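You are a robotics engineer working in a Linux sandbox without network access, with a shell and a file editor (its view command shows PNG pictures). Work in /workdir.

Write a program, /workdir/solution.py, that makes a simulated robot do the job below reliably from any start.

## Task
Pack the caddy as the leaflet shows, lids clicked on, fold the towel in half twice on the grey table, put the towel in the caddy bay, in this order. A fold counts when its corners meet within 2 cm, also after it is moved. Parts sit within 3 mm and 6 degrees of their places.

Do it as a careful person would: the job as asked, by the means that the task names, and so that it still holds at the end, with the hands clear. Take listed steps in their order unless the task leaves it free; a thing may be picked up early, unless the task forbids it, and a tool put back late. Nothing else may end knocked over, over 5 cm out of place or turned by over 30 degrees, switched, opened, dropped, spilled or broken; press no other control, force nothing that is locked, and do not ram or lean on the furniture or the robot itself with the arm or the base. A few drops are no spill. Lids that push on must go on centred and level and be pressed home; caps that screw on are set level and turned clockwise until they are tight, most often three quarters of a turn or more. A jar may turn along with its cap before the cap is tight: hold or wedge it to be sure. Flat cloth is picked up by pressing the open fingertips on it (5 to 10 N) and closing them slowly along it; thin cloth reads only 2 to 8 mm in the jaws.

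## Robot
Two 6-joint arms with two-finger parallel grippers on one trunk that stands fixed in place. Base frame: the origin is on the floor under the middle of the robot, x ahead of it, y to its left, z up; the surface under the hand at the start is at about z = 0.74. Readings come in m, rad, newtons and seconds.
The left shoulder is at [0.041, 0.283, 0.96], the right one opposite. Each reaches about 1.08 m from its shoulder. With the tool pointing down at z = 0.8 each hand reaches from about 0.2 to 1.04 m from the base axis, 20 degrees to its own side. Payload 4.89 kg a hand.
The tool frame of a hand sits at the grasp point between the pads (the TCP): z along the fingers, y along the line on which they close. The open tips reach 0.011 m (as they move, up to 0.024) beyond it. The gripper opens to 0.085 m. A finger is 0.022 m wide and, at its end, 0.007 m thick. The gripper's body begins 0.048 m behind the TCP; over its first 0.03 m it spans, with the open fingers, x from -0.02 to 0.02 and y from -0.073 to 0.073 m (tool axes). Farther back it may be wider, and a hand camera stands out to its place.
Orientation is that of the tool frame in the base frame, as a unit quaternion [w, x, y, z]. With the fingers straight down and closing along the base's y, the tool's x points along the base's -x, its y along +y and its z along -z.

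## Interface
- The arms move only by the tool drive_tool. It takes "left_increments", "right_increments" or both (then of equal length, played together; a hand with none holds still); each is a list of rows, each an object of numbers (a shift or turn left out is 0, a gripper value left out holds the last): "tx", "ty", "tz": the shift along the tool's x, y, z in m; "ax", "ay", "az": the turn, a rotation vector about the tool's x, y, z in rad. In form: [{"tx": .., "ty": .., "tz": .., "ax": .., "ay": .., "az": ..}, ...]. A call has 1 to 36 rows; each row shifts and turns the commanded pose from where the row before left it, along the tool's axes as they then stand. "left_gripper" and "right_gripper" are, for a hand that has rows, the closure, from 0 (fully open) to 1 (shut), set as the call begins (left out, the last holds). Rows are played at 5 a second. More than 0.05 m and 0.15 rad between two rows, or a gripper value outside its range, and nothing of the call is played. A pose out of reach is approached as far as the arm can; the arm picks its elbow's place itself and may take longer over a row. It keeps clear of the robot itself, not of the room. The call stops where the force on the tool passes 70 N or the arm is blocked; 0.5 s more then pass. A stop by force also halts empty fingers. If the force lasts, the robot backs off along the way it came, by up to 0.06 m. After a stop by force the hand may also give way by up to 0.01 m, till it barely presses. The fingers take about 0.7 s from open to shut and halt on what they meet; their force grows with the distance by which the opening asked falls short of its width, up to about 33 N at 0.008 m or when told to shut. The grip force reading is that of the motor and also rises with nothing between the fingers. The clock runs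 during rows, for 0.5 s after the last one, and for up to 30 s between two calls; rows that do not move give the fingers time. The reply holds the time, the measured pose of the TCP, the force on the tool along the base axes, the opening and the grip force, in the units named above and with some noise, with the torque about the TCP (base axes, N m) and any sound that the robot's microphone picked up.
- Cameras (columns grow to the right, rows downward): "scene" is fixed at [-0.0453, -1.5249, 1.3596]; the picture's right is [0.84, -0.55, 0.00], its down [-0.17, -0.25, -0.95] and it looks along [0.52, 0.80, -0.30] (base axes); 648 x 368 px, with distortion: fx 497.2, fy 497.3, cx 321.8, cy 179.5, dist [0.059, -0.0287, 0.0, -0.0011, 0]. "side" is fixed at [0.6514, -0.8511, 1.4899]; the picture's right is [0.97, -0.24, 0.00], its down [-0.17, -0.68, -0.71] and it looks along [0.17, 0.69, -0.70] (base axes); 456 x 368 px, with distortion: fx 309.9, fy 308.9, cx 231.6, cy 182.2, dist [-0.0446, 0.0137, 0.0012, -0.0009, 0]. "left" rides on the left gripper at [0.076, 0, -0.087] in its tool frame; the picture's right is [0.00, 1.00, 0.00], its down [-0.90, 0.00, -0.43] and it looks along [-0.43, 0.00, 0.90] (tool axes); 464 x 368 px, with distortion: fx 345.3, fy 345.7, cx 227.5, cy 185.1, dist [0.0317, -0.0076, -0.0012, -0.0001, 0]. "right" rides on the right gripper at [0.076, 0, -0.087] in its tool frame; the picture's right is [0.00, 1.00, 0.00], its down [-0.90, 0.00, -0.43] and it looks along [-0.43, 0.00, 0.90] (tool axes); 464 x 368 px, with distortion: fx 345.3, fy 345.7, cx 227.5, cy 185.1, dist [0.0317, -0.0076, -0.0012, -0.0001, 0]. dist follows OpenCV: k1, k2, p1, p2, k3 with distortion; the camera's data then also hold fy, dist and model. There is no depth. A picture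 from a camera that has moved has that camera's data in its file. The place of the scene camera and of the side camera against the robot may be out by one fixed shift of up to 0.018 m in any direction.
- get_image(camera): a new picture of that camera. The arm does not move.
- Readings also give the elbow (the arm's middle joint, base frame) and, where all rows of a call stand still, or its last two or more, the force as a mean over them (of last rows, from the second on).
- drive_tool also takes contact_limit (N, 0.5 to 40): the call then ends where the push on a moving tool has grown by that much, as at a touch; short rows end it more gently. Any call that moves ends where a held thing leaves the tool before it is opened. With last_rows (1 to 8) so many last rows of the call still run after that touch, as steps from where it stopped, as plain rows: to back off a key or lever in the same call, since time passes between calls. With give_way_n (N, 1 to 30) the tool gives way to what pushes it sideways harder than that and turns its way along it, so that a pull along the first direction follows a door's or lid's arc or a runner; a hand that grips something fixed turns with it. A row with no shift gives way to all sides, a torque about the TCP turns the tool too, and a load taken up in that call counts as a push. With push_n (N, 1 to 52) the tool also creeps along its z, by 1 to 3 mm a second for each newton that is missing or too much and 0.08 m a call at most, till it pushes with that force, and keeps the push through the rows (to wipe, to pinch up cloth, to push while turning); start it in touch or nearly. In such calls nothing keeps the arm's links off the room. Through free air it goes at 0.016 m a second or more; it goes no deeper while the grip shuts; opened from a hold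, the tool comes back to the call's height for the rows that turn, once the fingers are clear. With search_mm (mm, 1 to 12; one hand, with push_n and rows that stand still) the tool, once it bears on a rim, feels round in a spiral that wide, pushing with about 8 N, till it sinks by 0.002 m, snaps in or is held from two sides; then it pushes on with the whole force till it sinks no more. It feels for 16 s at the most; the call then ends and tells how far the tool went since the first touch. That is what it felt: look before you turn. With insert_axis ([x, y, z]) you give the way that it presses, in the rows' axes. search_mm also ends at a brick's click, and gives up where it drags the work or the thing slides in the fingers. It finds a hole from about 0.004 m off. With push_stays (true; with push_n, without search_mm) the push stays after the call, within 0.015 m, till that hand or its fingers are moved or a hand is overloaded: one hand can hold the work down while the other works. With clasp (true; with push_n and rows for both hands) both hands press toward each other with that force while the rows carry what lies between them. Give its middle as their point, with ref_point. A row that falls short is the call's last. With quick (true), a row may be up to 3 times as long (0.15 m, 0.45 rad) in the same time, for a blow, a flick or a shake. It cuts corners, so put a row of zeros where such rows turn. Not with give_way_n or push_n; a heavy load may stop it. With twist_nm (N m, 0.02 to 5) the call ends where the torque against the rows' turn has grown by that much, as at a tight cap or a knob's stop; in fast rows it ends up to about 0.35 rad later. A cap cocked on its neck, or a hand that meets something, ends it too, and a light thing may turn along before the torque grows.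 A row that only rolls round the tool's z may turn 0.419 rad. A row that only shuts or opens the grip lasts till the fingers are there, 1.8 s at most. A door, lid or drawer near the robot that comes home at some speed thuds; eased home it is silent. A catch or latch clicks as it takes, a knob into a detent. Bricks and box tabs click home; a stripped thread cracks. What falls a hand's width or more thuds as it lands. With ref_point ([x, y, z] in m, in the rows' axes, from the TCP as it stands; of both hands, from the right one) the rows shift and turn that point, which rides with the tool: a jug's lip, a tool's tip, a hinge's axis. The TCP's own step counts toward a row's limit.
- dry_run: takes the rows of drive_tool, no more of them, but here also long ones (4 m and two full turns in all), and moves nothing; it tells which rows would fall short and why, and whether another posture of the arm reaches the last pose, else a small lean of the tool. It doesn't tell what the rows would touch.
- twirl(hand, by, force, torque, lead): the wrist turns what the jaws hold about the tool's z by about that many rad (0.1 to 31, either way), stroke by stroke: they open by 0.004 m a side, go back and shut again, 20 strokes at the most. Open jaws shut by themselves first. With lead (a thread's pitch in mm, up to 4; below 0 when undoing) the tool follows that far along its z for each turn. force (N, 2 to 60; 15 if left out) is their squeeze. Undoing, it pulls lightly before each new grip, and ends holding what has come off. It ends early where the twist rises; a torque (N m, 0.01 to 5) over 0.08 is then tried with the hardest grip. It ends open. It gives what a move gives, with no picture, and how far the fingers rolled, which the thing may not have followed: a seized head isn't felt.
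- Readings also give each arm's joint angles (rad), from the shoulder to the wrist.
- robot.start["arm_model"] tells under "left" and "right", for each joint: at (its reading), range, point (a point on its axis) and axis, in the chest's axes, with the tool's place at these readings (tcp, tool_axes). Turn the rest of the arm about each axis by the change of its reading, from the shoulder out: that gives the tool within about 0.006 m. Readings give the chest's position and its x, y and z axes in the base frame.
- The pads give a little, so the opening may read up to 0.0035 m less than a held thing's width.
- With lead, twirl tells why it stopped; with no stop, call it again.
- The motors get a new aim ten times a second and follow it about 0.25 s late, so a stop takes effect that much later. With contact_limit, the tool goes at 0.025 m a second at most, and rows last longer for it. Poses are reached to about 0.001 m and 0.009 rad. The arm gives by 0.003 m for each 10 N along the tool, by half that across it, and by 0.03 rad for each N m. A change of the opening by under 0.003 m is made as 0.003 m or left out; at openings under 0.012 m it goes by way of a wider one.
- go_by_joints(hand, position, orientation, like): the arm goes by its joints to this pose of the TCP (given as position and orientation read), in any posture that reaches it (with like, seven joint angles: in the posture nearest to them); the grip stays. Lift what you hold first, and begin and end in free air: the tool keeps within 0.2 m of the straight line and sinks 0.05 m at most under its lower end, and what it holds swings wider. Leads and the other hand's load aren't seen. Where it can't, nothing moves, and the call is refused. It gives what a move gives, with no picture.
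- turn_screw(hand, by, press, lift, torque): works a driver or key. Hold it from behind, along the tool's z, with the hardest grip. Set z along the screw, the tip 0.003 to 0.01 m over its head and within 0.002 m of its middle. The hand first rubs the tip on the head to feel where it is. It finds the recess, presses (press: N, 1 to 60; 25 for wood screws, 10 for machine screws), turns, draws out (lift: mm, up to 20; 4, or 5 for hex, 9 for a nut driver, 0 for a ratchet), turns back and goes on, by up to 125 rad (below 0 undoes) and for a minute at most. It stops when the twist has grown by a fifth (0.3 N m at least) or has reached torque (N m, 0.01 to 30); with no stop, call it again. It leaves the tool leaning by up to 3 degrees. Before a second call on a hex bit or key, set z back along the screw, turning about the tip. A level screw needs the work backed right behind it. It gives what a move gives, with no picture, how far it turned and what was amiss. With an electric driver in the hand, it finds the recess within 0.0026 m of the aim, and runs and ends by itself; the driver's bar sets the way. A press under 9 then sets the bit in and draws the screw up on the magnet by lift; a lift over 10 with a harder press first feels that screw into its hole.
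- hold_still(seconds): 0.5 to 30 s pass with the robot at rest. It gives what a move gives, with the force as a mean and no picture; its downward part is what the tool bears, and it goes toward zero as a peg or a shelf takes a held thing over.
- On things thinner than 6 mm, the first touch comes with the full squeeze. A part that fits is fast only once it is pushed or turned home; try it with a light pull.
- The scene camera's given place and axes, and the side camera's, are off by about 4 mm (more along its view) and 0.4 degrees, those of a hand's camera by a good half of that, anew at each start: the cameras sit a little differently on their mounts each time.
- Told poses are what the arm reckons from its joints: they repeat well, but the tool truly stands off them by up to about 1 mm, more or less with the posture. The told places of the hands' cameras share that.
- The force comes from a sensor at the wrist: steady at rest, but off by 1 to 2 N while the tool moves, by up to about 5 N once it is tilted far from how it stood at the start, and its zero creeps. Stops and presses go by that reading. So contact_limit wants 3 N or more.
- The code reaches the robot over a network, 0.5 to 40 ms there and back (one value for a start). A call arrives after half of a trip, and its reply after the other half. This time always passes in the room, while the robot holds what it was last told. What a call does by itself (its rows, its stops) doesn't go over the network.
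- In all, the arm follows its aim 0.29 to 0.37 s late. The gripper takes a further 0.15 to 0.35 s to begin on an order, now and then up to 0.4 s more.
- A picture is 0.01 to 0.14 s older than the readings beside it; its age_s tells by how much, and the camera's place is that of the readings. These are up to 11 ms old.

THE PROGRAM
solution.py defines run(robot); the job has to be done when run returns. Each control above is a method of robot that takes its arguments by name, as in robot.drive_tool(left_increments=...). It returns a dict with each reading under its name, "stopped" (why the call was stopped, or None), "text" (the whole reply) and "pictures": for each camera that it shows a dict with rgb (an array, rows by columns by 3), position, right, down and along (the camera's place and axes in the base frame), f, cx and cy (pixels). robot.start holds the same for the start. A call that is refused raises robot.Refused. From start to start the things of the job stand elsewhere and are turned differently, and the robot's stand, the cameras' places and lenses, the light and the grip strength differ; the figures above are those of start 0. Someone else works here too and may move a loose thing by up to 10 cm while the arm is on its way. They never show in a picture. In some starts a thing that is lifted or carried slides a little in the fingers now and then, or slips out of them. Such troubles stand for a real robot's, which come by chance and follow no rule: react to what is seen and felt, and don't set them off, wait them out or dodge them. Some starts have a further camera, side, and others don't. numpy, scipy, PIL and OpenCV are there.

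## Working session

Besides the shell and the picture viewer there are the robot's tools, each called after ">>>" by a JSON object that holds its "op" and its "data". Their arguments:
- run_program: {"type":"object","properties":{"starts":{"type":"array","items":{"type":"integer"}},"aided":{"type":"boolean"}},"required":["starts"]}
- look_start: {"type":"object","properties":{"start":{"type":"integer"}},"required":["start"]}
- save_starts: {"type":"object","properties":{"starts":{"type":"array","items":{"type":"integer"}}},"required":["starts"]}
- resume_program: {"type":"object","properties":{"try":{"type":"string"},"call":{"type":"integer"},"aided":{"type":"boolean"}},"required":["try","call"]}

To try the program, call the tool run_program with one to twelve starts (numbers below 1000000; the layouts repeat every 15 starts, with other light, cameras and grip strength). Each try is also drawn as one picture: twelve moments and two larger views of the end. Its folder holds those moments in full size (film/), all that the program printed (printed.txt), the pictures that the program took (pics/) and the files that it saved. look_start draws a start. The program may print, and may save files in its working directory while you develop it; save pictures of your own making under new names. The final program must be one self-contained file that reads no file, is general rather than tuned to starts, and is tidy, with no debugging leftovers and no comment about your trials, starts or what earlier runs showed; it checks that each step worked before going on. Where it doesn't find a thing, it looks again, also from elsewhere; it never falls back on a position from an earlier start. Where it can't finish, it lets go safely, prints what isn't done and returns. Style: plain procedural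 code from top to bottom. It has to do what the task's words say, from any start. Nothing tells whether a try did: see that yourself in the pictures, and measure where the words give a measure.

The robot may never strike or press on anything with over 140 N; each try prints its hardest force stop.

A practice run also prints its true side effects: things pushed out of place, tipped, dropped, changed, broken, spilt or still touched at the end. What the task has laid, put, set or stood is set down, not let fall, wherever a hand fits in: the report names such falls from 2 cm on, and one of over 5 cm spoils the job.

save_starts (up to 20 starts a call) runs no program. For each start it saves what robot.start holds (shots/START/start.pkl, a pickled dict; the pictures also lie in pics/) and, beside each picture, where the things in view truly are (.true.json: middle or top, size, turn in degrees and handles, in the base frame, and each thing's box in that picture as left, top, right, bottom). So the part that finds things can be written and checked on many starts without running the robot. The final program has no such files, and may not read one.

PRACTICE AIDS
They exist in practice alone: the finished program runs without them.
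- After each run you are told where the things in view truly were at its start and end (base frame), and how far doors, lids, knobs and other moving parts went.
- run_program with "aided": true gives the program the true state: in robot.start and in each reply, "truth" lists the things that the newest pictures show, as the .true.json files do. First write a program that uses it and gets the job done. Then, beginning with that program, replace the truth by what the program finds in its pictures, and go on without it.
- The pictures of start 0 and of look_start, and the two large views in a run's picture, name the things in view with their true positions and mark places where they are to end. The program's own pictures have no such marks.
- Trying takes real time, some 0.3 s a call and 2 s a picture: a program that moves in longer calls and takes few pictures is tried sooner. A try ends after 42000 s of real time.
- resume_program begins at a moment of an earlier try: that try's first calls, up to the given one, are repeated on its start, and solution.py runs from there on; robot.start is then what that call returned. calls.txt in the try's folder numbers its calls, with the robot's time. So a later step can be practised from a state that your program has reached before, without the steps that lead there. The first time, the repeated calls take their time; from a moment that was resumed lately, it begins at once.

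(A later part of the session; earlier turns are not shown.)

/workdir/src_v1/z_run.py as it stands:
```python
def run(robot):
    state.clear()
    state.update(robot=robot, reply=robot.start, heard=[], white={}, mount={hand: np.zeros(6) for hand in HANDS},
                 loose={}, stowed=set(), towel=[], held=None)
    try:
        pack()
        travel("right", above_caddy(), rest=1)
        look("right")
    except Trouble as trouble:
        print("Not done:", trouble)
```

```bash
cd /workdir; sed -n 330,640p src/d_pack.py
```

```text
            if spare < 0.005 or abs(yaw) > 170 * DEGREE:
                continue
            room = min(clearance(blocks, hand, backed(pose, back), opening) for back in (0.0, 0.025, 0.05))
            direct = hand == "right" and (0 <= tilt <= 40 if thing[0] == "bottle"
                                          else tilt == 0 and width != WATCH_WIDTH)
            cost = (abs(tilt) + 10 * abs(yaw - outward) + 100 * (not direct) + 2000 * max(0.0, 0.016 - spare)
                    + 3000 * max(0.0, 0.015 - room) + 40000 * max(0.0, 0.004 - room))
            plans.append((cost, hand, yaw, tilt * DEGREE, direct))
    return min(plans, default=(np.inf, None, 0.0, 0.0, False))


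def sight(view, thing):
    """A thing's place from close by, or None if it isn't about where it was."""
    place = state["loose"][thing]
    if thing == WATCH:
        fitted, _, share = fit([view], display_shape(ground(place)), "light", place, (12, 6, 2.5))
        found = find_watch(view, ground(place))
        return found if share < 0.7 or found is not None and length((found - fitted)[:2]) < 0.03 else fitted
    fitted, _, share = fit([view], round_part(thing[0], ground(place)), thing[1], place, (24, 10, 4, 2.5),
                           "xy" if view["hand"] == "right" else "xyz")
    return fitted if share > 0.22 else find_round([view], *thing)


def take_hold(hand, thing, lie, grasp, opening, width):
    """Come up to a thing from close by and grip it."""
    move(hand, backed(grasp, 0.035), opening=opening)
    if feel(hand, grasp, 5.0, 0.005) and length((pose_of(hand) - grasp)[:3]) > 0.003:
        move(hand, backed(grasp, 0.045))
        raise Trouble(f"the fingers met something at the {name_of(thing)}")
    settle(hand, grasp)
    set_jaws(hand, width - 0.008)
    if not grips(hand, width):
        set_jaws(hand, opening)
        move(hand, backed(grasp, 0.045))
        raise Trouble(f"missed the {name_of(thing)}")
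    grip = in_tool(grasp, lie)
    corners = lying_points(grip, corners_of(thing[0]))
    load = np.vstack([corners, (corners + grip[:3, 3]) / 2])[::1 + (len(corners) > 20)]
    state["held"] = {"hand": hand, "thing": thing, "width": width, "opening": opening, "grip": grip,
                     "tilt": tilt_in(grip), "load": np.c_[load, np.full(len(load), 0.003)]}


def upright_lie(thing, place):
    return lie_of(Rotation.from_euler("z", place[2]).as_matrix(), (*place[:2], ground(place) + MIDDLE[thing[0]]))


def close_on(hand, thing, place, yaw, tilt, opening=None):
    """Grip a thing that stands at a place."""
    grasp, usual, width = grasp_for(thing, place, yaw, tilt)
    take_hold(hand, thing, upright_lie(thing, place), grasp, opening or usual, width)
    state["held"]["turn"] = wrapped(yaw - place[2])


def make_way(hand):
    """Take the other hand out of this one's way."""
    other = HANDS[hand == "left"]
    if length((pose_of(other) - overview_pose(other))[:3]) > 0.01:
        travel(other, overview_pose(other))


def pick(thing):
    """Grasp a thing; True if it can go into the caddy in that grip."""
    for _ in range(4):
        _, hand, yaw, tilt, direct = plan_grasp(thing)
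        if hand is None:
            raise Trouble(f"the {name_of(thing)} is out of reach")
        make_way(hand)
        travel(hand, backed(grasp_for(thing, state["loose"][thing], yaw, tilt)[0], 0.045), opening=0.08, rest=1)
        place = sight(look(hand), thing)
        if place is None:
            raise Trouble(f"the {name_of(thing)} isn't where it was seen")
        change, state["loose"][thing] = place - state["loose"][thing], place
        if length(change[:2]) < 0.012 and abs(wrapped(change[2])) < 0.15:
            close_on(hand, thing, place, yaw + wrapped(change[2]), tilt)
            return direct
    raise Trouble(f"the {name_of(thing)} doesn't stay in place")


def release(opening=None):
    held, state["held"] = state["held"], None
    set_jaws(held["hand"], opening or held["opening"])
    state["loose"].pop(held["thing"], None)
    state["fallen"].pop(held["thing"], None)


def lowering(thing, grip, opening):
    """The pose that sets a gripped thing on the table at the origin, as nearly upright as the hand can lean there.

    A divider is laid flat. Also gives the angle by which the thing is still off.
    """
    up = POINTING_DOWN @ (grip[:3, 1] * np.copysign(1, -grip[2, 1]) if thing == DIVIDER else grip[:3, 2])
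    needed = np.arctan2(length(up[:2]), up[2])
    balls, corners = hand_balls(opening), lying_points(grip, corners_of(thing[0]))
    for lean in np.arange(min(needed, 70 * DEGREE), -1e-6, -4 * DEGREE):
        pose = np.array([0.0, 0.0, 0.0, *(lean * unit(up[:2])), 0.0])
        axes = tool_axes(pose)
        lows = balls[:, :3] @ axes[2] - balls[:, 3]
        lowest = min((corners @ axes[2]).min(), lows[-8:].min())
        if lows[:-8].min() > lowest + 0.002:
            break
    return shifted(pose, (*(-axes[:2] @ grip[:3, 3]), TABLE - lowest)), needed - lean


def free_places(thing, lie, flat):
    """Places to set down a thing that has this lie at heading zero, those with the most room first.

    A flat divider goes to the table's edge with its top standing out, where it can be taken by its faces.
    """
    hand = state["held"]["hand"]
    here, turns = pose_of(hand), np.array([0, 30, -30, 60, -60, 90, -90, 120, -120]) * DEGREE
    spots = plan_grid((0.78, state["rack"][1] + 0.15), 0.1, 0.45, 0.01).reshape(-1, 2)
    if thing == DIVIDER and flat:
        spots = np.array([(state["edge"] + 0.008, y) for y in np.arange(-0.02, 0.2, 0.01)])
        yaw = np.clip(wrapped(np.pi - bearing(lie[:, 2]) - 0.5) + 0.5, -170 * DEGREE, 170 * DEGREE)
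    room = np.minimum(beside(obstacles(thing), spots).min(1), 0.085)
    cost = 0.05 * (length(spots - state["caddy"][:2]) + np.abs(length(spots - here[:2]) - 0.08)) - room
    for spot in spots[np.argsort(cost)[:400]]:
        outward = outward_yaw(hand, spot)
        usual = [here[5] + outward - outward_yaw(hand, here), *(outward + turns)]
        for turned in [yaw] if thing == DIVIDER and flat else usual:
            yield np.array([*spot, np.clip(turned, -170 * DEGREE, 170 * DEGREE)])


def put_down():
    """Set what a hand holds on a free spot where the right hand can take it again."""
    hand, thing, grip, opening = (state["held"][key] for key in ("hand", "thing", "grip", "opening"))
    blocks, (low, off) = obstacles(thing), lowering(thing, grip, opening)
    lie = lie_of(tool_axes(low), low[:3]) @ grip
    blocks[:, 6] += 0.014
    for place in free_places(thing, lie, off < 0.1):
        pose = np.array([*placed(place, low[:3]), *placed((0.0, 0.0, place[2]), low[3:5]), place[2]])
        pose = raised(pose, ground(place) - TABLE)
        if (spare_reach("right", pose_at((*place[:2], lie[2, 3] + 0.1))) > 0.025
                and min(spare_reach(hand, raised(pose, up)) for up in (0.0, 0.1)) > 0.01
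                and min(clearance(blocks, hand, backed(pose, back), opening) for back in (0.0, 0.05)) > 0.001):
            break
    else:
        raise Trouble("no free spot on the table")
    carry(raised(pose, 0.012))
    feel(hand, raised(pose, -0.015), 4.0)
    doubtful = thing in state["fallen"]
    release()
    turn = wrapped(place[2] + bearing(lie[:, 0])) * (thing == WATCH)
    state["fallen" if doubtful else "loose"][thing] = np.array([*place[:2], turn])
    move(hand, backed(pose_of(hand), 0.05), step=0.02)


def fetch(thing):
    """End with the thing in the right hand, in a grip that suits the caddy."""
    for _ in range(3):
        if pick(thing):
            return
        put_down()
    raise Trouble(f"no good grip on the {name_of(thing)}")


# ---------------------------------------------------------------- bottles, lids and stopwatch

def bottle_offset(view, colour):
    """How far a bottle stands from the middle of its compartment."""
    shape = bottle_shape(CADDY_FLOOR)[-4:]
    if ("lid", colour) in state["stowed"]:
        shape = bottle_shape(CADDY_FLOOR)[7:-2] + lid_shape(LID_SEAT)
    place, _, share = fit([view], shape, colour, compartment(colour), (14, 5, 2.5), "xy")
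    note("bottle off", colour, relative(compartment(colour), place), share)
    return relative(compartment(colour), place) * (share > 0.25)


def shift_bottle(colour, off, aim, yaw, tilt, opening=None):
    """Move a bottle that stands off the middle of its compartment to where it is aimed."""
    thing = ("bottle", colour)
    close_on("right", thing, compartment(colour, off), yaw, tilt, opening)
    goal = grasp_for(thing, compartment(colour, aim), yaw, tilt)[0]
    move("right", raised(pose_of("right"), 0.0025), raised(goal, 0.0025), rest=1)
    settle("right", raised(goal, 0.0025))
    feel("right", raised(goal, -0.004), 4.0, 0.002)
    release()
    move("right", backed(goal, 0.045), rest=1)


def stow_bottle(colour):
    thing = ("bottle", colour)
    fetch(thing)
    tilt = state["held"]["tilt"]

    def standing(above=0.0):
        return raised(grasp_for(thing, compartment(colour), state["caddy"][2], tilt)[0], above)

    carry(standing(0.088))
    track_caddy(look("right"))
    move("right", standing(0.086))
    feel("right", standing(-0.008), 4.0, 0.005)
    note("bottle short", pose_of("right")[2] - standing()[2], reading("right", "force"))
    if pose_of("right")[2] > standing(0.015)[2]:
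        move("right", standing(0.088), step=0.02)
        raise Trouble("the bottle doesn't go into its compartment")
    release(0.054)
    state["stowed"].add(thing)
    move("right", backed(standing(), 0.045), rest=1)
    off = state["mouth"][colour] = bottle_offset(look("right"), colour)
    if length(off) > 0.0022:
        shift_bottle(colour, off, -0.3 * off, state["caddy"][2], tilt, 0.056)
        state["mouth"][colour] = bottle_offset(look("right"), colour)


def centre_bottles():
    """Measure the closed bottles against the caddy, and move those that have strayed to the middle.

    They are held by their bodies, since a bottle that is held by its lid can lean in the fingers.
    """
    for allowed in (0.0018, 0.002, 0.0022, 0.0025, 0.003):
        view = view_from(above_caddy())
        track_caddy(view)
        offsets = {colour: bottle_offset(view, colour) for colour in COLOURS}
        strayed = [colour for colour in COLOURS if length(offsets[colour]) > allowed]
        if not strayed:
            return
        for colour in strayed:
            yaw = state["caddy"][2] - np.pi / 2
            above = raised(grasp_for(("bottle", colour), compartment(colour), yaw, 0.0)[0], 0.096)
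            move("right", above)
            shift_bottle(colour, offsets[colour], np.zeros(2), yaw, 0.0)
            move("right", above)
    print("Not done: setting every bottle in the middle of its compartment")


def press_lid(mouth):
    """Press a lid home with a fingertip on either side of its spout."""
    top = tips_at((*mouth[:2], LID_SEAT + LID_HEIGHT), mouth[2], 0.0, 0.024)
    move("right", raised(top, 0.01))
    set_jaws("right", 0.024)
    feel("right", raised(top, -0.006), 5.0, 0.002)
    note("lid top", pose_of("right")[2] - top[2], reading("right", "force"))
    for push in (25, 40, 52, 52):
        if "snap" not in state["heard"]:
            wait(["right"], 8, push_n=push)
            note("lid press", push, pose_of("right")[2] - top[2], reading("right", "force"))
    home = "snap" in state["heard"] or pose_of("right")[2] < top[2] + 0.0008
    follow({"right": [raised(top, 0.03)]}, openings={"right": 0.03})
    move("right", raised(top, 0.035))
    return home


def click_lid(colour):
    thing = ("lid", colour)
    fetch(thing)

    def on_bottle(above=0.0):
        mouth = compartment(colour, state["mouth"][colour])
        return raised(grasp_for(thing, mouth, mouth[2], 0.0)[0], BOTTLE_HEIGHT + above)

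    carry(on_bottle(0.02))
    track_caddy(look("right"))
    move("right", on_bottle(0.008), rest=1)
    settle("right", on_bottle(0.008))
    state["heard"] = ""
    feel("right", on_bottle(-0.018), 6.0, 0.002)
    note("lid touch", pose_of("right")[2] - on_bottle()[2], reading("right", "force"))
    wait(["right"], 6, push_n=16)
    note("lid push", pose_of("right")[2] - on_bottle()[2], reading("right", "force"))
    if not on_bottle(-0.022)[2] < pose_of("right")[2] < on_bottle(-0.005)[2]:
        move("right", on_bottle(0.02), step=0.01)
        raise Trouble("the lid doesn't go onto its bottle")
    release(0.054)
    state["stowed"].add(thing)
    if "snap" not in state["heard"] and not press_lid(compartment(colour, state["mouth"][colour])):
        print("Not done: no click from the", name_of(thing))


def stow_watch():
    fetch(WATCH)
    turn = state["held"]["turn"]

    def pocket(aside=0.0):
        return np.array([*placed(state["caddy"], np.add(POCKET, (0.0, aside))), state["caddy"][2]])

    def lying(above=0.0, aside=0.0):
        return raised(grasp_for(WATCH, pocket(aside), pocket()[2] + turn, 0.0)[0], above)

    carry(lying(0.05, -0.006))
    meant, foot = pocket(-0.006), CADDY_FLOOR + pose_of("right")[2] - lying()[2]
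    place, _, share = fit([look("right")], display_shape(foot), "light", meant, (12, 6, 2.5))
    note("watch in hand", place - meant, share)
    off = np.array([*(meant - place)[:2], 0.0, 0.0, 0.0, meant[2] - place[2]]) * (share > 0.6)
    if not feel("right", lying(0.016, -0.006) + off, 4.0):
        for aside in (0.0, -0.0015, 0.0015):
            move("right", lying(0.016, aside) + off, rest=1)
            settle("right", lying(0.016, aside) + off)
            feel("right", lying(-0.006, aside) + off, 4.0, 0.003)
            note("watch short", aside, pose_of("right")[2] - lying()[2], reading("right", "force"))
            if pose_of("right")[2] < lying(0.004)[2]:
                break
    if pose_of("right")[2] > lying(0.006)[2]:
        move("right", lying(0.05, -0.006), step=0.02)
        raise Trouble("the stopwatch doesn't go into its pocket")
    release()
    move("right", lying(0.06), rest=1)
    state["loose"][WATCH] = pocket()
    place = sight(look("right"), WATCH)
    track_caddy(view_from(above_caddy()))
    note("watch off", None if place is None else place - pocket())
    if place is None or length((place - pocket())[:2]) > 0.0025 or abs(wrapped(place[2] - pocket()[2])) > 5 * DEGREE:
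        state["fallen"][WATCH] = pocket()
        raise Trouble("the stopwatch doesn't lie right in its pocket")
    state["stowed"].add(WATCH)
```

```bash
cd /workdir; cat src/d2_rescue.py src/d3_steps.py src/z_run.py
```

```text
# ---------------------------------------------------------------- finding what has fallen

def ridges_of(kind):
    """Points along the edges of a thing's hull, each with the normals of the two faces that meet there."""
    hull, ridges = ConvexHull(corners_of(kind)), []
    spacing = np.ptp(hull.points, axis=0).max() / 6
    for face, (corners, neighbours) in enumerate(zip(hull.simplices, hull.neighbors)):
        for k, other in enumerate(neighbours):
            normals = hull.equations[[face, other], :3]
            if face < other and normals[0] @ normals[1] < 0.999:
                a, b = hull.points[np.delete(corners, k)]
                count = int(length(b - a) / spacing + 0.6)
                ridges += [(a + (b - a) * (step + 0.5) / count, *normals) for step in range(count)]
    return np.moveaxis(np.array(ridges), 1, 0)


def looks_like(view, thing):
    """The masks of what surely has a thing's colour, and of what may have it."""
    if thing[1] in COLOURS:
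        return painted(view, thing[1]), painted(view, thing[1], True)
    _, saturation, value = cv2.split(view["hsv"])
    plain = (saturation < 0.25) & (view["clear"] > 0)
    light = value / np.percentile(value[plain], 60)
    if thing == DIVIDER:
        return plain & (light > 1.2), plain & (light > 0.45)
    return plain & (light < 0.6), (light < 0.92) & (painted(view, "blue") == 0)


def past_known(view):
    """The view without the bottles and dividers that are known to stand in it."""
    divider = corners_of("divider") * (1.04, 1.8, 1.03) + (0.0, 0.0, CADDY_FLOOR + DIVIDER_HEIGHT / 2)
    return past(past_bottles(view), [placed(place, divider) for place in state["racked"] + filled_slots()])


def outline_match(views, ridges, lies, blur):
    """For each lie, the share of the outline that has the thing's colour inside and another one outside."""
    points, *normals = ridges
    scores, counts = np.zeros((2, len(lies)))
    for view in views:
        eyes = ((camera(view)[0] - lies[:, :3, 3])[:, None] @ lies[:, :3, :3])[:, 0]
        first, second = (eyes @ normal.T - (points * normal).sum(1) for normal in normals)
        which, ridge = np.nonzero(first * second < 0)
        outward = unit(normals[0][ridge] * np.abs(second[which, ridge, None])
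                       + normals[1][ridge] * np.abs(first[which, ridge, None]))
        sides = []
        for way in (-blur, blur):
            spots = np.einsum("nij,nj->ni", lies[which, :3, :3], points[ridge] + way * outward) + lies[which, :3, 3]
            columns, rows = np.clip(project(view, spots) + 0.5, 0, np.subtract(view["size"], 1)).astype(int).T
            sides.append(view["looks"][rows, columns])
        inner, outer = sides
        match = inner[:, 3] * np.maximum(np.tanh(length(inner[:, :3] - outer[:, :3]) / 0.3)
                                         * (1 - 0.3 * outer[:, 3]), 0.1)
        shown = inner[:, 4] * outer[:, 4]
        scores += np.bincount(which, match * shown + 0.03 * (1 - shown), len(lies))
        counts += np.bincount(which, shown + 0.1 * (1 - shown), len(lies))
    return scores / counts


def likely_middles(views, thing, around, reach, random):
    """Points around a spot of the table, drawn where the views agree on a thing's colour and nothing known stands."""
    grid = table_grid(0.008).reshape(-1, 2)
    grid = grid[(length(grid - around[:2]) < reach) & ~under_leaflet(grid) & (grid[:, 0] > state["edge"])]
    blocks = obstacles(thing)
    tops = np.where(beside(blocks, grid) < 0.045, blocks[:, 6], TABLE).max(1)
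    tops += corners_of(thing[0]).max() + 0.005
    points = np.concatenate([np.c_[grid, np.full(len(grid), z)][z < tops] for z in TABLE + np.arange(0.002, 0.2, 0.01)])
    points = points[np.all((beside(blocks, points) > 0.006) | (points[:, 2:] > blocks[:, 6]), axis=1)]
    votes, shown = np.zeros((2, len(points)))
    for view in views:
        columns, rows = np.clip(project(view, points), 0, np.subtract(view["size"], 1)).astype(int).T
        pixels = np.moveaxis(np.indices(view["size"]), 0, -1).swapaxes(0, 1)
        clear = view["clear"] * ~under_leaflet(on_level(view, pixels, TABLE), 0.004)
        near = disc_mean(looks_like(view, thing)[0] * clear, 12)
        votes += (np.minimum(6 * near, 0.9 + 0.1 * near) * clear)[rows, columns]
        shown += clear[rows, columns]
    weights = (votes / (shown + 0.7)) ** 12 + 1e-30
    return random.choice(points, 30000, p=weights / weights.sum())


def top_signs(views, thing, lie):
    """How plainly the views show what marks a thing's top: a spout, a display or two bevelled corners."""
    if thing[0] == "bottle":
        return 0.0
    marks = {"lid": [(0.0, 0.0, 0.011)], "divider": [(-0.027, 0.0, 0.033), (0.027, 0.0, 0.033)],
             "stopwatch": [(DISPLAY_X + x, y, 0.01) for x in (-0.006, 0.006) for y in (-0.01, 0.0, 0.01)]}[thing[0]]
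    signs = 0.0
    for view in views:
        facing = unit(camera(view)[0] - lie[:3, 3]) @ lie[:3, :3]
        looks = sample(view["looks"], project(view, lying_points(lie, np.array([(0.0, 0.0, 0.0), *marks]))))
        if thing == DIVIDER:
            signs += abs(facing[1]) * (np.minimum(length(looks[1:, :3] - looks[0, :3]), 0.4) - 0.2) @ looks[1:, 4]
        elif facing[2] > 0.2:
            signs += 0.6 - looks[1:, 3].mean()
    return signs


def best_lie(views, thing, around, reach):
    """Search for the lie whose outline fits the views best; gives it and how well it fits."""
    random, ridges = np.random.default_rng(0), ridges_of(thing[0])
    views = [past_known(view) for view in views]
    for view in views:
        colours = np.log(cv2.GaussianBlur(view["rgb"], (0, 0), 0.8) + 8)
        view["looks"] = np.dstack([colours, looks_like(view, thing)[1], view["clear"]]).astype(np.float32)

    def scores_of(lies, blur):
        free = (lies[:, 2, :3] @ corners_of(thing[0]).T).min(1) + lies[:, 2, 3] > TABLE - 0.002 - blur
        return free * np.concatenate([outline_match(views, ridges, part, blur)
                                      for part in np.array_split(lies, len(lies) // 1000 + 1)])

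    middles = likely_middles(views, thing, around, reach, random)
    lies = lie_of(Rotation.from_quat(random.normal(size=(len(middles), 4))).as_matrix(), middles)
    scores = scores_of(lies, 0.007)
    for count, blur in ((400, 0.006), (150, 0.0045), (60, 0.003), (20, 0.002), (6, 0.0015), (3, 0.0012)):
        lies = lies[np.argsort(-scores)[:count]]
        if count <= 20:
            lies = np.array([max(lie, lie @ UPSIDE_DOWN, key=lambda way: top_signs(views, thing, way)) for lie in lies])
        tries = max(10, 1200 // count)
        for _ in range(5):
            trials = np.repeat(lies, tries, 0)
            sizes = blur * (np.arange(len(trials)) % tries > 0)[:, None] * random.uniform(0.2, 1.0, (len(trials), 1))
            turns, shifts = random.normal(size=(2, len(trials), 3)) * sizes
            trials = lie_of(Rotation.from_rotvec(35 * turns).as_matrix() @ trials[:, :3, :3], trials[:, :3, 3] + shifts)
            table = scores_of(trials, blur).reshape(count, tries)
            lies, scores = trials[np.arange(count) * tries + table.argmax(1)], table.max(1)
    return lies[np.argmax(scores)], scores.max()


def at_rest(thing, lie):
    """A lie put flat or on the ground if it nearly is, and for a round thing with its y axis level."""
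    lie, corners = lie.copy(), corners_of(thing[0])
    thin = np.argmin(corners.max(0))
    if thing[0] != "bottle" and lie[2, 3] < ground(lie[:, 3]) + corners[:, thin].max() + 0.006:
        lie[:3, :3] = Rotation.align_vectors((0.0, 0.0, lie[2, thin]), lie[:3, thin])[0].as_matrix() @ lie[:3, :3]
    elif thing[0] in ("bottle", "lid"):
        lie[:3, 1] = unit(np.cross((0.0, 0.0, 1.0), lie[:3, 2]))
        lie[:3, 0] = np.cross(lie[:3, 1], lie[:3, 2])
    gap = lying_points(lie, corners)[:, 2].min() - ground(lie[:, 3])
    lie[2, 3] -= gap * (gap < 0.006)
    return lie


def seen_upright(views, thing, lie):
    """The place of a bottle or the stopwatch if it is also seen to stand as usual about where its lie is."""
    places = []
    if thing[0] == "bottle":
        places = [find_round(views, *thing)]
    elif thing == WATCH and lie[2, 3] < ground(lie[:, 3]) + WATCH_HEIGHT:
        places = [find_watch(view, ground(lie[:, 3])) for view in views[1::2]]
    return next((place for place in places if place is not None and length(place[:2] - lie[:2, 3]) < 0.008), None)


def find_fallen(thing):
    """How a thing lies, seen from five sides: where it was lost, or else where the lookouts show it."""
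    point = state["fallen"].setdefault(thing, state["loose"].get(thing))
    state["loose"].pop(thing, None)
    make_way("right")
    for _ in range(4):
        if point is None:
            reach = {"divider": 0.2, "stopwatch": 0.35}.get(thing[0], 1.0)
            point = best_lie([view_from(pose) for pose in lookouts()[1:5]], thing, slot(0.0), reach)[0][:3, 3]
        sides = [tips_at((*point[:2], TABLE + 0.03), yaw * DEGREE, tilt * DEGREE, FULL_OPENING)
                 for yaw, tilt in ((-90, 20), (-60, -10), (0, 22), (60, -10), (90, 20))]
        views = [view_from(backed(pose, 0.21)) for pose in sides]
        lie, score = best_lie(views, thing, point, 0.12)
        place = seen_upright(views, thing, lie)
        if place is not None:
            return upright_lie(thing, place)
        note("lie", thing, round(score, 2), lie[:3, 3], "axes", lie[:3, 2], lie[:3, 1])
        if score > 0.54 and length(lie[:2, 3] - point[:2]) < 0.05:
            state["fallen"][thing] = lie[:3, 3]
            return at_rest(thing, lie)
        point = lie[:3, 3] if score > 0.54 else None
    state["fallen"][thing] = None
    raise Trouble(f"can't find the {name_of(thing)}")


# ---------------------------------------------------------------- picking up what has fallen

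def holds_on(kind):
    """Where the fingers can close on a thing: a point, a line and a width in its own frame, and the tips' depth."""
    x, y, z = np.eye(3)
    around = [np.array([*heading(angle * DEGREE), 0.0]) for angle in range(10, 180, 20)]
    if kind == "bottle":
        heights = ((0.066, NECK), (0.038, 0.056), (0.015, 0.052), (-0.015, 0.056), (-0.05, 0.056))
        return [(height * z, line, width, 0.008) for height, width in heights for line in around]
    if kind == "lid":
        return [(0 * z, line, LID_WIDTH, depth) for line in around for depth in (0.009, 0.004)]
    if kind == "stopwatch":
        holds = [(0.008 * x, y, WATCH_WIDTH), (0 * x, z, WATCH_HEIGHT), (0 * x, x, WATCH_LENGTH)]
        return [(*hold, depth) for hold in holds for depth in (0.007, 0.002)]
    return [((DIVIDER_HEIGHT / 2 - DIVIDER_GRIP) * z, y, 0.003, 0.0), (0 * z, y, 0.003, -0.016),
            (0 * z, y, 0.003, -0.026), (-0.005 * z, x, 0.063, 0.0015), (0 * z, z, DIVIDER_HEIGHT, 0.0015)]


def grasps_on(thing, lie):
    """The poses, openings and widths that grip a lying thing with the fingers off the ground and the palm off it."""
    half = np.abs(corners_of(thing[0])).max(0)
    for point, line, width, depth in holds_on(thing[0]):
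        opening = min(width + 0.014, FULL_OPENING)
        first = unit(np.cross(line, (0.0, 0.0, 1.0) if line[2] == 0 else (1.0, 0.0, 0.0)))
        ways = Rotation.from_rotvec(np.outer(np.arange(0, 360, 10) * DEGREE, line)).apply(first)
        for way in ways[(ways @ lie[2, :3] < 0.1) & (ways @ point < 0.008 * (length(point) < 0.01) + 1e-6)]:
            for closing in (line, -line):
                axes = lie[:3, :3] @ np.array([np.cross(closing, way), closing, way]).T
                pose = pose_from(lying_points(lie, point + (depth - tip_reach(width)) * way), axes)
                balls = hand_balls(width)
                points = pose[:3] + balls[:, :3] @ axes.T
                apart = length(np.maximum(np.abs((points - lie[:3, 3]) @ lie[:3, :3]) - half, 0.0)) - balls[:, 3]
                sunk = 0.0035 - off_table(points[-8:] - (0, 0, ground(pose) - TABLE)).min()
                if apart[:6].min() > 0 and sunk < 0.0025:
                    yield raised(pose, max(sunk, 0.0)), opening, width


def fits_slot(hand, grip, width):
    """Whether a divider can go into the row in this grip."""
    tips = lying_points(np.linalg.inv(grip), np.array([0.0, 0.0, tip_reach(width)]))
    return (hand == "right" and width < 0.01 and length(tips - (0.0, 0.0, DIVIDER_HEIGHT / 2 - DIVIDER_GRIP)) < 0.0005
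            and -11 * DEGREE < tilt_in(grip) < 41 * DEGREE)


def free_grasps(thing, grasps):
    """Those grasps for which a hand has the reach and the room, each with that hand and what it has to spare."""
    blocks = obstacles(thing)
    for pose, opening, width in grasps:
        for hand in ["right"] if thing == DIVIDER else HANDS:
            spare = min(spare_reach(hand, way) for way in (pose, backed(pose, 0.045), raised(pose, 0.05)))
            if spare > 0.005 and abs(pose[5]) < 170 * DEGREE:
                room = min(clearance(blocks, hand, backed(pose, back), opening) for back in (0.0, 0.025, 0.05))
                if room > 0.0005:
                    yield hand, pose, opening, width, spare, room


def plan_rescue(thing, lie):
    """The hand, pose, opening and width of the free grasp that brings a fallen thing nearest to upright, or None."""
    plans = []
    for hand, pose, opening, width, spare, room in free_grasps(thing, grasps_on(thing, lie)):
        grip, tilt = in_tool(pose, lie), length(pose[3:5])
        direct = thing == DIVIDER and fits_slot(hand, grip, width)
        if direct or tilt < 70 * DEGREE:
            low, off = lowering(thing, grip, opening)
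            topples = max(0.0, off - (3 if thing[0] == "bottle" else 45) * DEGREE)
            turns = abs(tilt_in(grip)) - 4.0 if direct else off + 4 * topples + length(low[3:5])
            cost = (turns + tilt + 0.25 * abs(pose[5] - outward_yaw(hand, pose)) + 0.2 * (hand == "left")
                    + 40 * max(0.0, 0.016 - spare) + 80 * max(0.0, 0.01 - room) + 0.5 * (width > 0.0635)
                    + 30 * (thing[0] != "bottle") * (grip[2, 3] - tip_reach(width))
                    + sum(length(pose - failed) < 0.3 for failed in state["failed"]))
            plans.append((cost, hand, pose, opening, width))
    return min(plans, key=lambda plan: plan[0])[1:] if plans else None


def plan_drag(thing, lie):
    """The shortest free way along the ground to where a thing can be gripped; else a way toward open space."""
    blocks, corners = obstacles(thing), lying_points(lie, corners_of(thing[0]))
    grasps = [grasp for grasp in grasps_on(thing, lie) if length(grasp[0][3:5]) < 25 * DEGREE]
    grasps, ways = grasps[::len(grasps) // 16 + 1], []
    for far, angle in product((0.02, 0.04, 0.06, 0.09, 0.12), range(0, 360, 20)):
        shift = np.array([*(far * heading(angle * DEGREE)), 0.0])
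        gaps = np.array([beside(blocks, corners + share * shift).min(1) for share in np.linspace(0.0, 1.0, 9)])
        if gaps[1:].min() > min(gaps[0].min(), 0.0) - 0.002 and (corners + shift)[:, 0].min() > state["edge"]:
            moved = [(shifted(pose, shift), *rest) for pose, *rest in grasps]
            rooms = [grasp[-1] for grasp in free_grasps(thing, moved)]
            if max(rooms, default=0.0) > 0.005:
                return shift
            ways.append((np.minimum(gaps[-1], 0.03).mean() - 0.1 * abs(lie[0, 3] + shift[0] - 0.78), shift))
    return max(ways, key=lambda way: way[0], default=(0.0, np.array([-0.02, 0.0, 0.0])))[1]


def drag(thing, lie):
    """Slide a thing that can't be gripped where it lies, with the shut fingers on its top."""
    blocks, shift, hand = obstacles(thing), plan_drag(thing, lie), "right" if lie[1, 3] < 0.1 else "left"
    poses = [cloth_pose(hand, lie[:, 3], lie[2, 3] - TABLE, yaw * DEGREE, opening=0.0) for yaw in range(-90, 91, 30)]
    pose = max(poses, key=lambda pose: min(clearance(blocks, hand, shifted(raised(pose, 0.01), way), 0.0)
                                           for way in (0 * shift, shift)))
    make_way(hand)
    travel(hand, raised(pose, 0.08), opening=0.0, rest=3)
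    if feel(hand, raised(pose, -0.004), 4.0):
        follow({hand: [shifted(pose_of(hand), shift)]}, step=0.005, push_n=4)
        state["fallen"][thing] = lie[:3, 3] + shift


def seize(thing, lie, plan):
    hand, grasp, opening, width = plan
    note("seize", plan, "off", lowering(thing, in_tool(grasp, lie), opening))
    make_way(hand)
    state["failed"].append(grasp)
    travel(hand, backed(grasp, 0.045), opening=opening, rest=1)
    take_hold(hand, thing, lie, grasp, opening, width)
    state["failed"].clear()


def stand_up(thing):
    """Find a bottle, a lid or the stopwatch, however it lies, and see to it that it stands upright."""
    for _ in range(5):
        lie = find_fallen(thing)
        if lie[2, 2] > np.cos(8 * DEGREE) and lie[2, 3] < ground(lie[:, 3]) + MIDDLE[thing[0]] + 0.005:
            del state["fallen"][thing]
            state["loose"][thing] = np.array([*lie[:2, 3], bearing(lie[:, 0]) * (thing == WATCH)])
            return
        plan = plan_rescue(thing, lie)
        if plan:
            seize(thing, lie, plan)
            put_down()
        else:
            drag(thing, lie)
    raise Trouble(f"can't stand the {name_of(thing)} up")


def straightened(lie):
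    """A leaning divider's lie once the fingers have swung it toward plumb about its upper edge."""
    corners, normal = lying_points(lie, corners_of("divider")), lie[:3, 1]
    top = corners[corners[:, 2] > corners[:, 2].max() - 0.01].mean(0)
    turn = Rotation.from_rotvec(np.clip(np.arcsin(normal[2]), -0.4, 0.4) * unit(np.cross((0.0, 0.0, 1.0), normal)))
    return lie_of(turn.as_matrix() @ lie[:3, :3], top + turn.apply(lie[:3, 3] - top))


def recover_divider():
    """Take a stray divider so that it can go into the row; False if those in the rack have to go first."""
    if not state["loose"]:
        locate([])
    for _ in range(6):
        lie = find_fallen(DIVIDER)
        plan = plan_rescue(DIVIDER, lie)
        if not plan and abs(lie[2, 1]) < 0.7:
            lie = straightened(lie)
            plan = plan_rescue(DIVIDER, lie)
        if plan:
            seize(DIVIDER, lie, plan)
            if fits_slot(*(state["held"][key] for key in ("hand", "grip", "width"))):
                return True
            put_down()
        elif state["racked"]:
            return False
        else:
            drag(DIVIDER, lie)
    raise Trouble("can't get a good grip on a stray divider")


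# ---------------------------------------------------------------- packing

def insert_divider(y):
    """Fill the slot at this y of the caddy's row."""
    state["racked"] = racked_dividers()
    if len(state["racked"] + state["filled"]) < 3 and DIVIDER not in state["fallen"]:
        state["rack"] = search_for("rack", find_rack)
        state["racked"] = racked_dividers()
    while True:
        stray = len(state["racked"] + state["filled"]) < 3 and recover_divider()
        if stray or pick_divider(state["racked"].pop(0)):
            break
    if stray:
        carry(holding_divider(slot(y), 0.088))
    move("right", holding_divider(slot(y), 0.088), holding_divider(slot(y), 0.072), step=0.025, rest=1)
    track_caddy(look("right"))
    if (lower_divider(slot(y), ROW_TOP) > 0.0015 or stray) and not press_divider(slot(y)):
        state["fallen"][DIVIDER] = slot(y)
        raise Trouble("the divider doesn't go home")
    state["filled"].append(y)


def stow_next(things):
    """Stow one of the things: one that has fallen, or else the one that is easiest to grasp."""
    things = [thing for thing in things if thing not in state["stowed"]]
    fallen = [thing for thing in things if thing in state["fallen"]]
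    seen = [] if fallen or not things else locate(things)
    if things and not seen:
        seen = (fallen or things)[:1]
        stand_up(seen[0])
    if seen:
        kind, colour = min(seen, key=lambda thing: plan_grasp(thing)[0])
        if kind == "bottle":
            stow_bottle(colour)
        elif kind == "lid":
            click_lid(colour)
        else:
            stow_watch()


def let_go():
    """Put whatever a hand holds down in a safe place."""
    held = state["held"]
    try:
        if held and "groove" in held:
            move("right", at_height(pose_of("right"), holding_divider(held["groove"], 0.088)[2]),
                 within_reach("right", holding_divider(held["groove"], 0.088), 0.004), step=0.025)
            lower_divider(held["groove"], RACK_TOP)
        elif held and held["thing"] in state["stowed"]:
            release()
        elif held:
            put_down()
    except Trouble:
        if state["held"]:
            feel(held["hand"], at_height(pose_of(held["hand"]), TABLE + 0.02), 4.0)
            release()
            state["fallen"][held["thing"]] = tips_of(held["hand"])


def attempt(step, *arguments, tries=5):
    for _ in range(tries):
        try:
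            return step(*arguments)
        except Trouble as trouble:
            print("Trying again:", trouble)
            let_go()
            travel("left", overview_pose("left"))
            refind_caddy()
    raise Trouble("gave up after several tries")


def take_stock():
    """Find the caddy and the rack, and read the order of the bottles off the leaflet."""
    move_hands({hand: [at_height(pose_of(hand), 1.1), overview_pose(hand)] for hand in HANDS},
               openings=dict.fromkeys(HANDS, FULL_OPENING))
    state["caddy"] = search_for("caddy", find_caddy)
    attempt(calibrate)
    behind = pose_at((*placed(state["caddy"], (0.12, 0.02)), 1.05), 0.0, 15 * DEGREE)
    state["rack"] = search_for("rack", find_rack, [behind])
    reading_pose = pose_at((*placed(state["rack"], (-0.08, -0.06)), 1.03), 0.0, 30 * DEGREE)
    state["order"] = search_for("plan on the leaflet", read_leaflet,
                                [reading_pose, shifted(reading_pose, (0.04, -0.06, 0.0))])
    state["leaflet"] = search_for("leaflet", find_leaflet, [reading_pose, behind])


def pack_dividers():
    for y in (-PITCH, 0.0, PITCH):
        attempt(insert_divider, y)
    state["racked"] = []


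def pack_bottles():
    for _ in BOTTLES:
        attempt(stow_next, BOTTLES)


def pack_lids():
    for _ in LIDS:
        attempt(stow_next, LIDS)
    attempt(centre_bottles)


def pack_watch():
    attempt(stow_next, [WATCH])




# ---------------------------------------------------------------- the job

def stand_clear():
    move_hands({hand: [over(hand, 0.3)] for hand in HANDS}, step=0.02)


def run(robot):
    state.clear()
    state.update(robot=robot, reply=robot.start, heard="", white={}, mount={hand: np.zeros(6) for hand in HANDS},
                 racked=[], failed=[], filled=[], fallen={}, loose={}, stowed=set(), mouth={}, towel=[], held=None,
                 pinching=set())
    steps = [(take_stock, "finding the caddy and reading the leaflet"), (pack_dividers, "putting in the dividers"),
             (pack_bottles, "putting in the bottles"), (pack_lids, "clicking the lids on"),
             (pack_watch, "putting in the stopwatch"), (fold_and_stow, "folding the towel and laying it in the bay")]
    try:
        while steps:
            steps[0][0]()
            steps.pop(0)
    except Trouble as trouble:
        print("Stopped:", trouble)
        print("Not done:", "; ".join(name for _, name in steps))
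        for step in (let_go, lay_off, stand_clear):
            with suppress(Trouble):
                step()
```

```bash
cd /workdir; awk '$2>225 && $2<620 {printf "%s:%s%s ", $1,$2,($4=="get_image"?"i":"")}' runs/026_start135/calls.txt; echo; cat src/dev.py; cat build.sh; ls runs | tail -40
```

```text
122:226.9 123:227.9 124:229.8 125:238.5 126:243.7 127:244.8 128:246.1 129:253.9 130:255.7 131:255.7i 132:257.9 133:258.0i 134:260.8 135:260.8i 136:263.7 137:263.7i 138:265.9 139:265.9i 140:276.9 141:277.7 142:279.7 143:280.7 144:281.7 145:282.7 146:284.1 147:293.2 148:294.4 149:294.4i 150:295.7 151:296.8 152:297.8 153:298.8 154:300.5 155:301.7 156:302.7 157:303.7 158:304.8 159:306.5 160:307.7 161:309.5 162:310.7 163:311.7 164:312.7 165:313.7 166:315.5 167:316.7 168:317.8 169:318.8 170:319.8 171:321.7 172:322.9 173:324.7 174:325.9 175:326.9 176:327.9 177:328.9 178:330.8 179:332.0 180:333.0 181:334.0 182:335.0 183:336.8 184:338.0 185:339.0 186:340.0 187:341.0 188:344.0 189:345.1 190:347.8 191:352.2 192:353.0 193:356.6 194:356.6i 195:360.4 196:360.5i 197:363.1 198:363.1i 199:365.3 200:365.4i 201:368.4 202:368.4i 203:371.2 204:371.3i 205:373.5 206:373.5i 207:383.5 208:383.5i 209:386.9 210:387.0i 211:389.8 212:389.8i 213:392.3 214:392.3i 215:401.1 216:401.2i 217:403.4 218:403.4i 219:406.3 220:406.3i 221:409.1 222:409.1i 223:411.4 224:411.4i 225:421.9 226:422.8 227:425.0 228:426.0 229:427.4 230:429.5 231:430.8 232:430.8i 233:432.1 234:433.1 235:434.1 236:435.1 237:437.2 238:438.4 239:439.4 240:440.4 241:441.5 242:443.7 243:444.9 244:446.9 245:448.1 246:449.1 247:450.1 248:451.2 249:453.3 250:454.5 251:455.5 252:456.6 253:457.6 254:459.7 255:460.9 256:461.9 257:462.9 258:465.1 259:466.3 260:467.3 261:468.3 262:469.3 263:471.4 264:472.6 265:473.6 266:474.6 267:475.6 268:478.0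 269:479.2 270:480.2 271:481.2 272:482.2 273:484.1 274:488.4 275:490.5 276:491.7 277:492.9 278:493.7 279:497.5 280:497.6i 281:501.4 282:501.4i 283:504.5 284:504.5i 285:506.7 286:506.8i 287:509.8 288:509.8i 289:512.6 290:512.7i 291:514.9 292:514.9i 293:527.4 294:528.2 295:530.4 296:531.4 297:532.4 298:533.4 299:535.4 300:540.8 301:545.8 302:547.0 303:548.2 304:552.6 305:552.6i 306:554.8 307:554.8i 308:557.7 309:557.7i 310:560.5 311:560.5i 312:562.8 313:562.8i 314:571.2 315:572.0 316:574.0 317:575.0 318:576.0 319:577.0 320:578.4 321:587.0 322:587.8 323:589.0 324:589.0i 325:590.3 326:591.3 327:592.3 328:593.3 329:595.9 330:598.9 331:601.5 332:603.5 333:604.5 334:605.9 335:610.2 336:611.2 337:611.2i 338:614.3 339:614.3i 


# ======== development only
import pickle as _pk, time as _time, sys as _sys, builtins as _bi
np.set_printoptions(precision=4, suppress=True, linewidth=200)
_LOG=open('log.txt','w'); _N=[0,0]
def print(*a):
    t=state.get('reply',{}).get('t',0)
    s=' '.join(('%.4f'%x if isinstance(x,(float,np.floating)) else str(x)) for x in a).replace('np.float64','').replace('np.float32','')
    _LOG.write('[%6.1f c%d] %s\n'%(t,_N[1],s)); _LOG.flush()
    if s.startswith('Not done'): _bi.print(s)
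note=print
def _stack(): 
    f=_sys._getframe(2); o=[]
    while f and f.f_code.co_name!='run':
        if f.f_code.co_name not in('w','attempt','move_hands','follow','drive','<lambda>','stow_next'): o.append(f.f_code.co_name)
        f=f.f_back
    return '<'.join(o[:4])
class _R:
    def __init__(s,r): s.r=r; s.start=r.start; s.Refused=r.Refused
    def drive_tool(s,**k):
        _N[1]+=1; r=s.r.drive_tool(**k)
        ex=[l for l in r['text'].split('\n') if not l.startswith(('left','right','chest','t:'))]
        ex=[l[:260] for l in ex if 'changed by as much as was asked' not in l]
        if ex: state['reply']=r; print('   !',_stack(),ex)
        return r
    def get_image(s,camera):
        _N[1]+=1; r=s.r.get_image(camera=camera); _N[0]+=1
        tag=_stack().split('<'); tag=tag[1] if tag[0]=='look' and len(tag)>1 else tag[0]
        st={k:v for k,v in state.items() if k not in('robot','reply')}
        _pk.dump((r['pictures'][camera],r.get('truth'),{k:v for k,v in state['reply'].items() if k not in('pictures','truth')},st),open('%03d_%s_%s.pkl'%(_N[1],camera,tag),'wb'))
        state['truth']=r.get('truth')
        return r
    def __getattr__(s,n): return getattr(s.r,n)
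def _trace(n,show=True):
    f=globals()[n]
    def w(*a,**k):
        r=f(*a,**k)
        print(n,*[x for x in a if isinstance(x,(str,tuple,float))],'->',r if show else '')
        return r
    w.__name__=n; globals()[n]=w
for _n in ('find_caddy','find_rack','find_dividers','read_leaflet','pick','sight'): _trace(_n)
_cal=calibrate
def calibrate():
    _cal(); print('calibrated',state['caddy'],state['mount']['right']*1000,'edge',state['edge'])
_run=run
def run(robot):
    t=_time.time()
    try: _run(_R(robot))
    except Exception:
        import traceback; print(traceback.format_exc()); raise
    finally: print('wall',_time.time()-t)
def peek(tag,own=()):
    if 'truth' not in state['robot'].start: return
    idle=[h for h in HANDS if tips_of(h)[0]<0.6 and tips_of(h)[2]>0.95 and h not in state['pinching']]
    t=[]
    for cam in list(own)+idle[:1]+['scene']:
        _N[1]+=1; r=state['robot'].r.get_image(camera=cam)
        cv2.imwrite('%03d_%s_%s.png'%(_N[1],cam,tag.replace(' ','')),r['pictures'][cam]['rgb'][:,:,::-1] if cam=='scene' else r['pictures'][cam]['rgb'][::-1,::-1,::-1])
        t=[x for x in r['truth'] if x['name']=='towel']
        if t and (cam not in own or idle==[] and cam=='x' or cam==own[-1] and tag!='clasped'): break
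    if t:
        c=np.array(t[0]['own_corners']); d=np.round(1000*length(c[:,None]-c)[np.triu_indices(4,1)]).astype(int)
        print('PEEK',tag,np.round(1000*(c-[0,0,TABLE])).astype(int).tolist(),'d',d.tolist(),'open',t[0]['lies_open'],'top',round(1000*(t[0]['top_z']-TABLE)),'tips',[np.round(1000*(tips_of(h)-[0,0,TABLE])).astype(int).tolist() for h in HANDS if h in state['pinching']])
    else: print('PEEK',tag,'not seen')

_drv=drive
CAP=[1500]
def drive(*a,**k):
    if state['reply'].get('t',0)>CAP[0]: print('CAP reached'); raise SystemExit
    return _drv(*a,**k)
_dt=fold_and_stow
def fold_and_stow():
    print('PACKED'); CAP[0]=state['reply']['t']+900
    try: _dt()
    except SystemExit: pass
#!/bin/bash
cd /workdir
cat src/a_head.py src/b_motion.py src/c_vision.py src/d_pack.py src/d2_rescue.py src/d3_steps.py src/e_towel.py src/z_run.py > noted.py
grep -vE '^\s*(note|peek)\(' noted.py > final.py
cat noted.py src/dev.py $@ > solution.py
python3 -m py_compile solution.py final.py
022_start97
022_start98
022_start99
023_start96
024_start108
024_start109
024_start110
024_start111
024_start112
024_start113
024_start114
024_start115
024_start116
024_start117
024_start118
024_start119
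025_start110
025_start114
025_start120
025_start121
025_start122
025_start123
025_start124
025_start126
025_start127
025_start128
025_start130
025_start131
026_start132
026_start133
026_start134
026_start135
026_start136
026_start137
026_start138
026_start139
026_start140
026_start141
026_start142
026_start143
```

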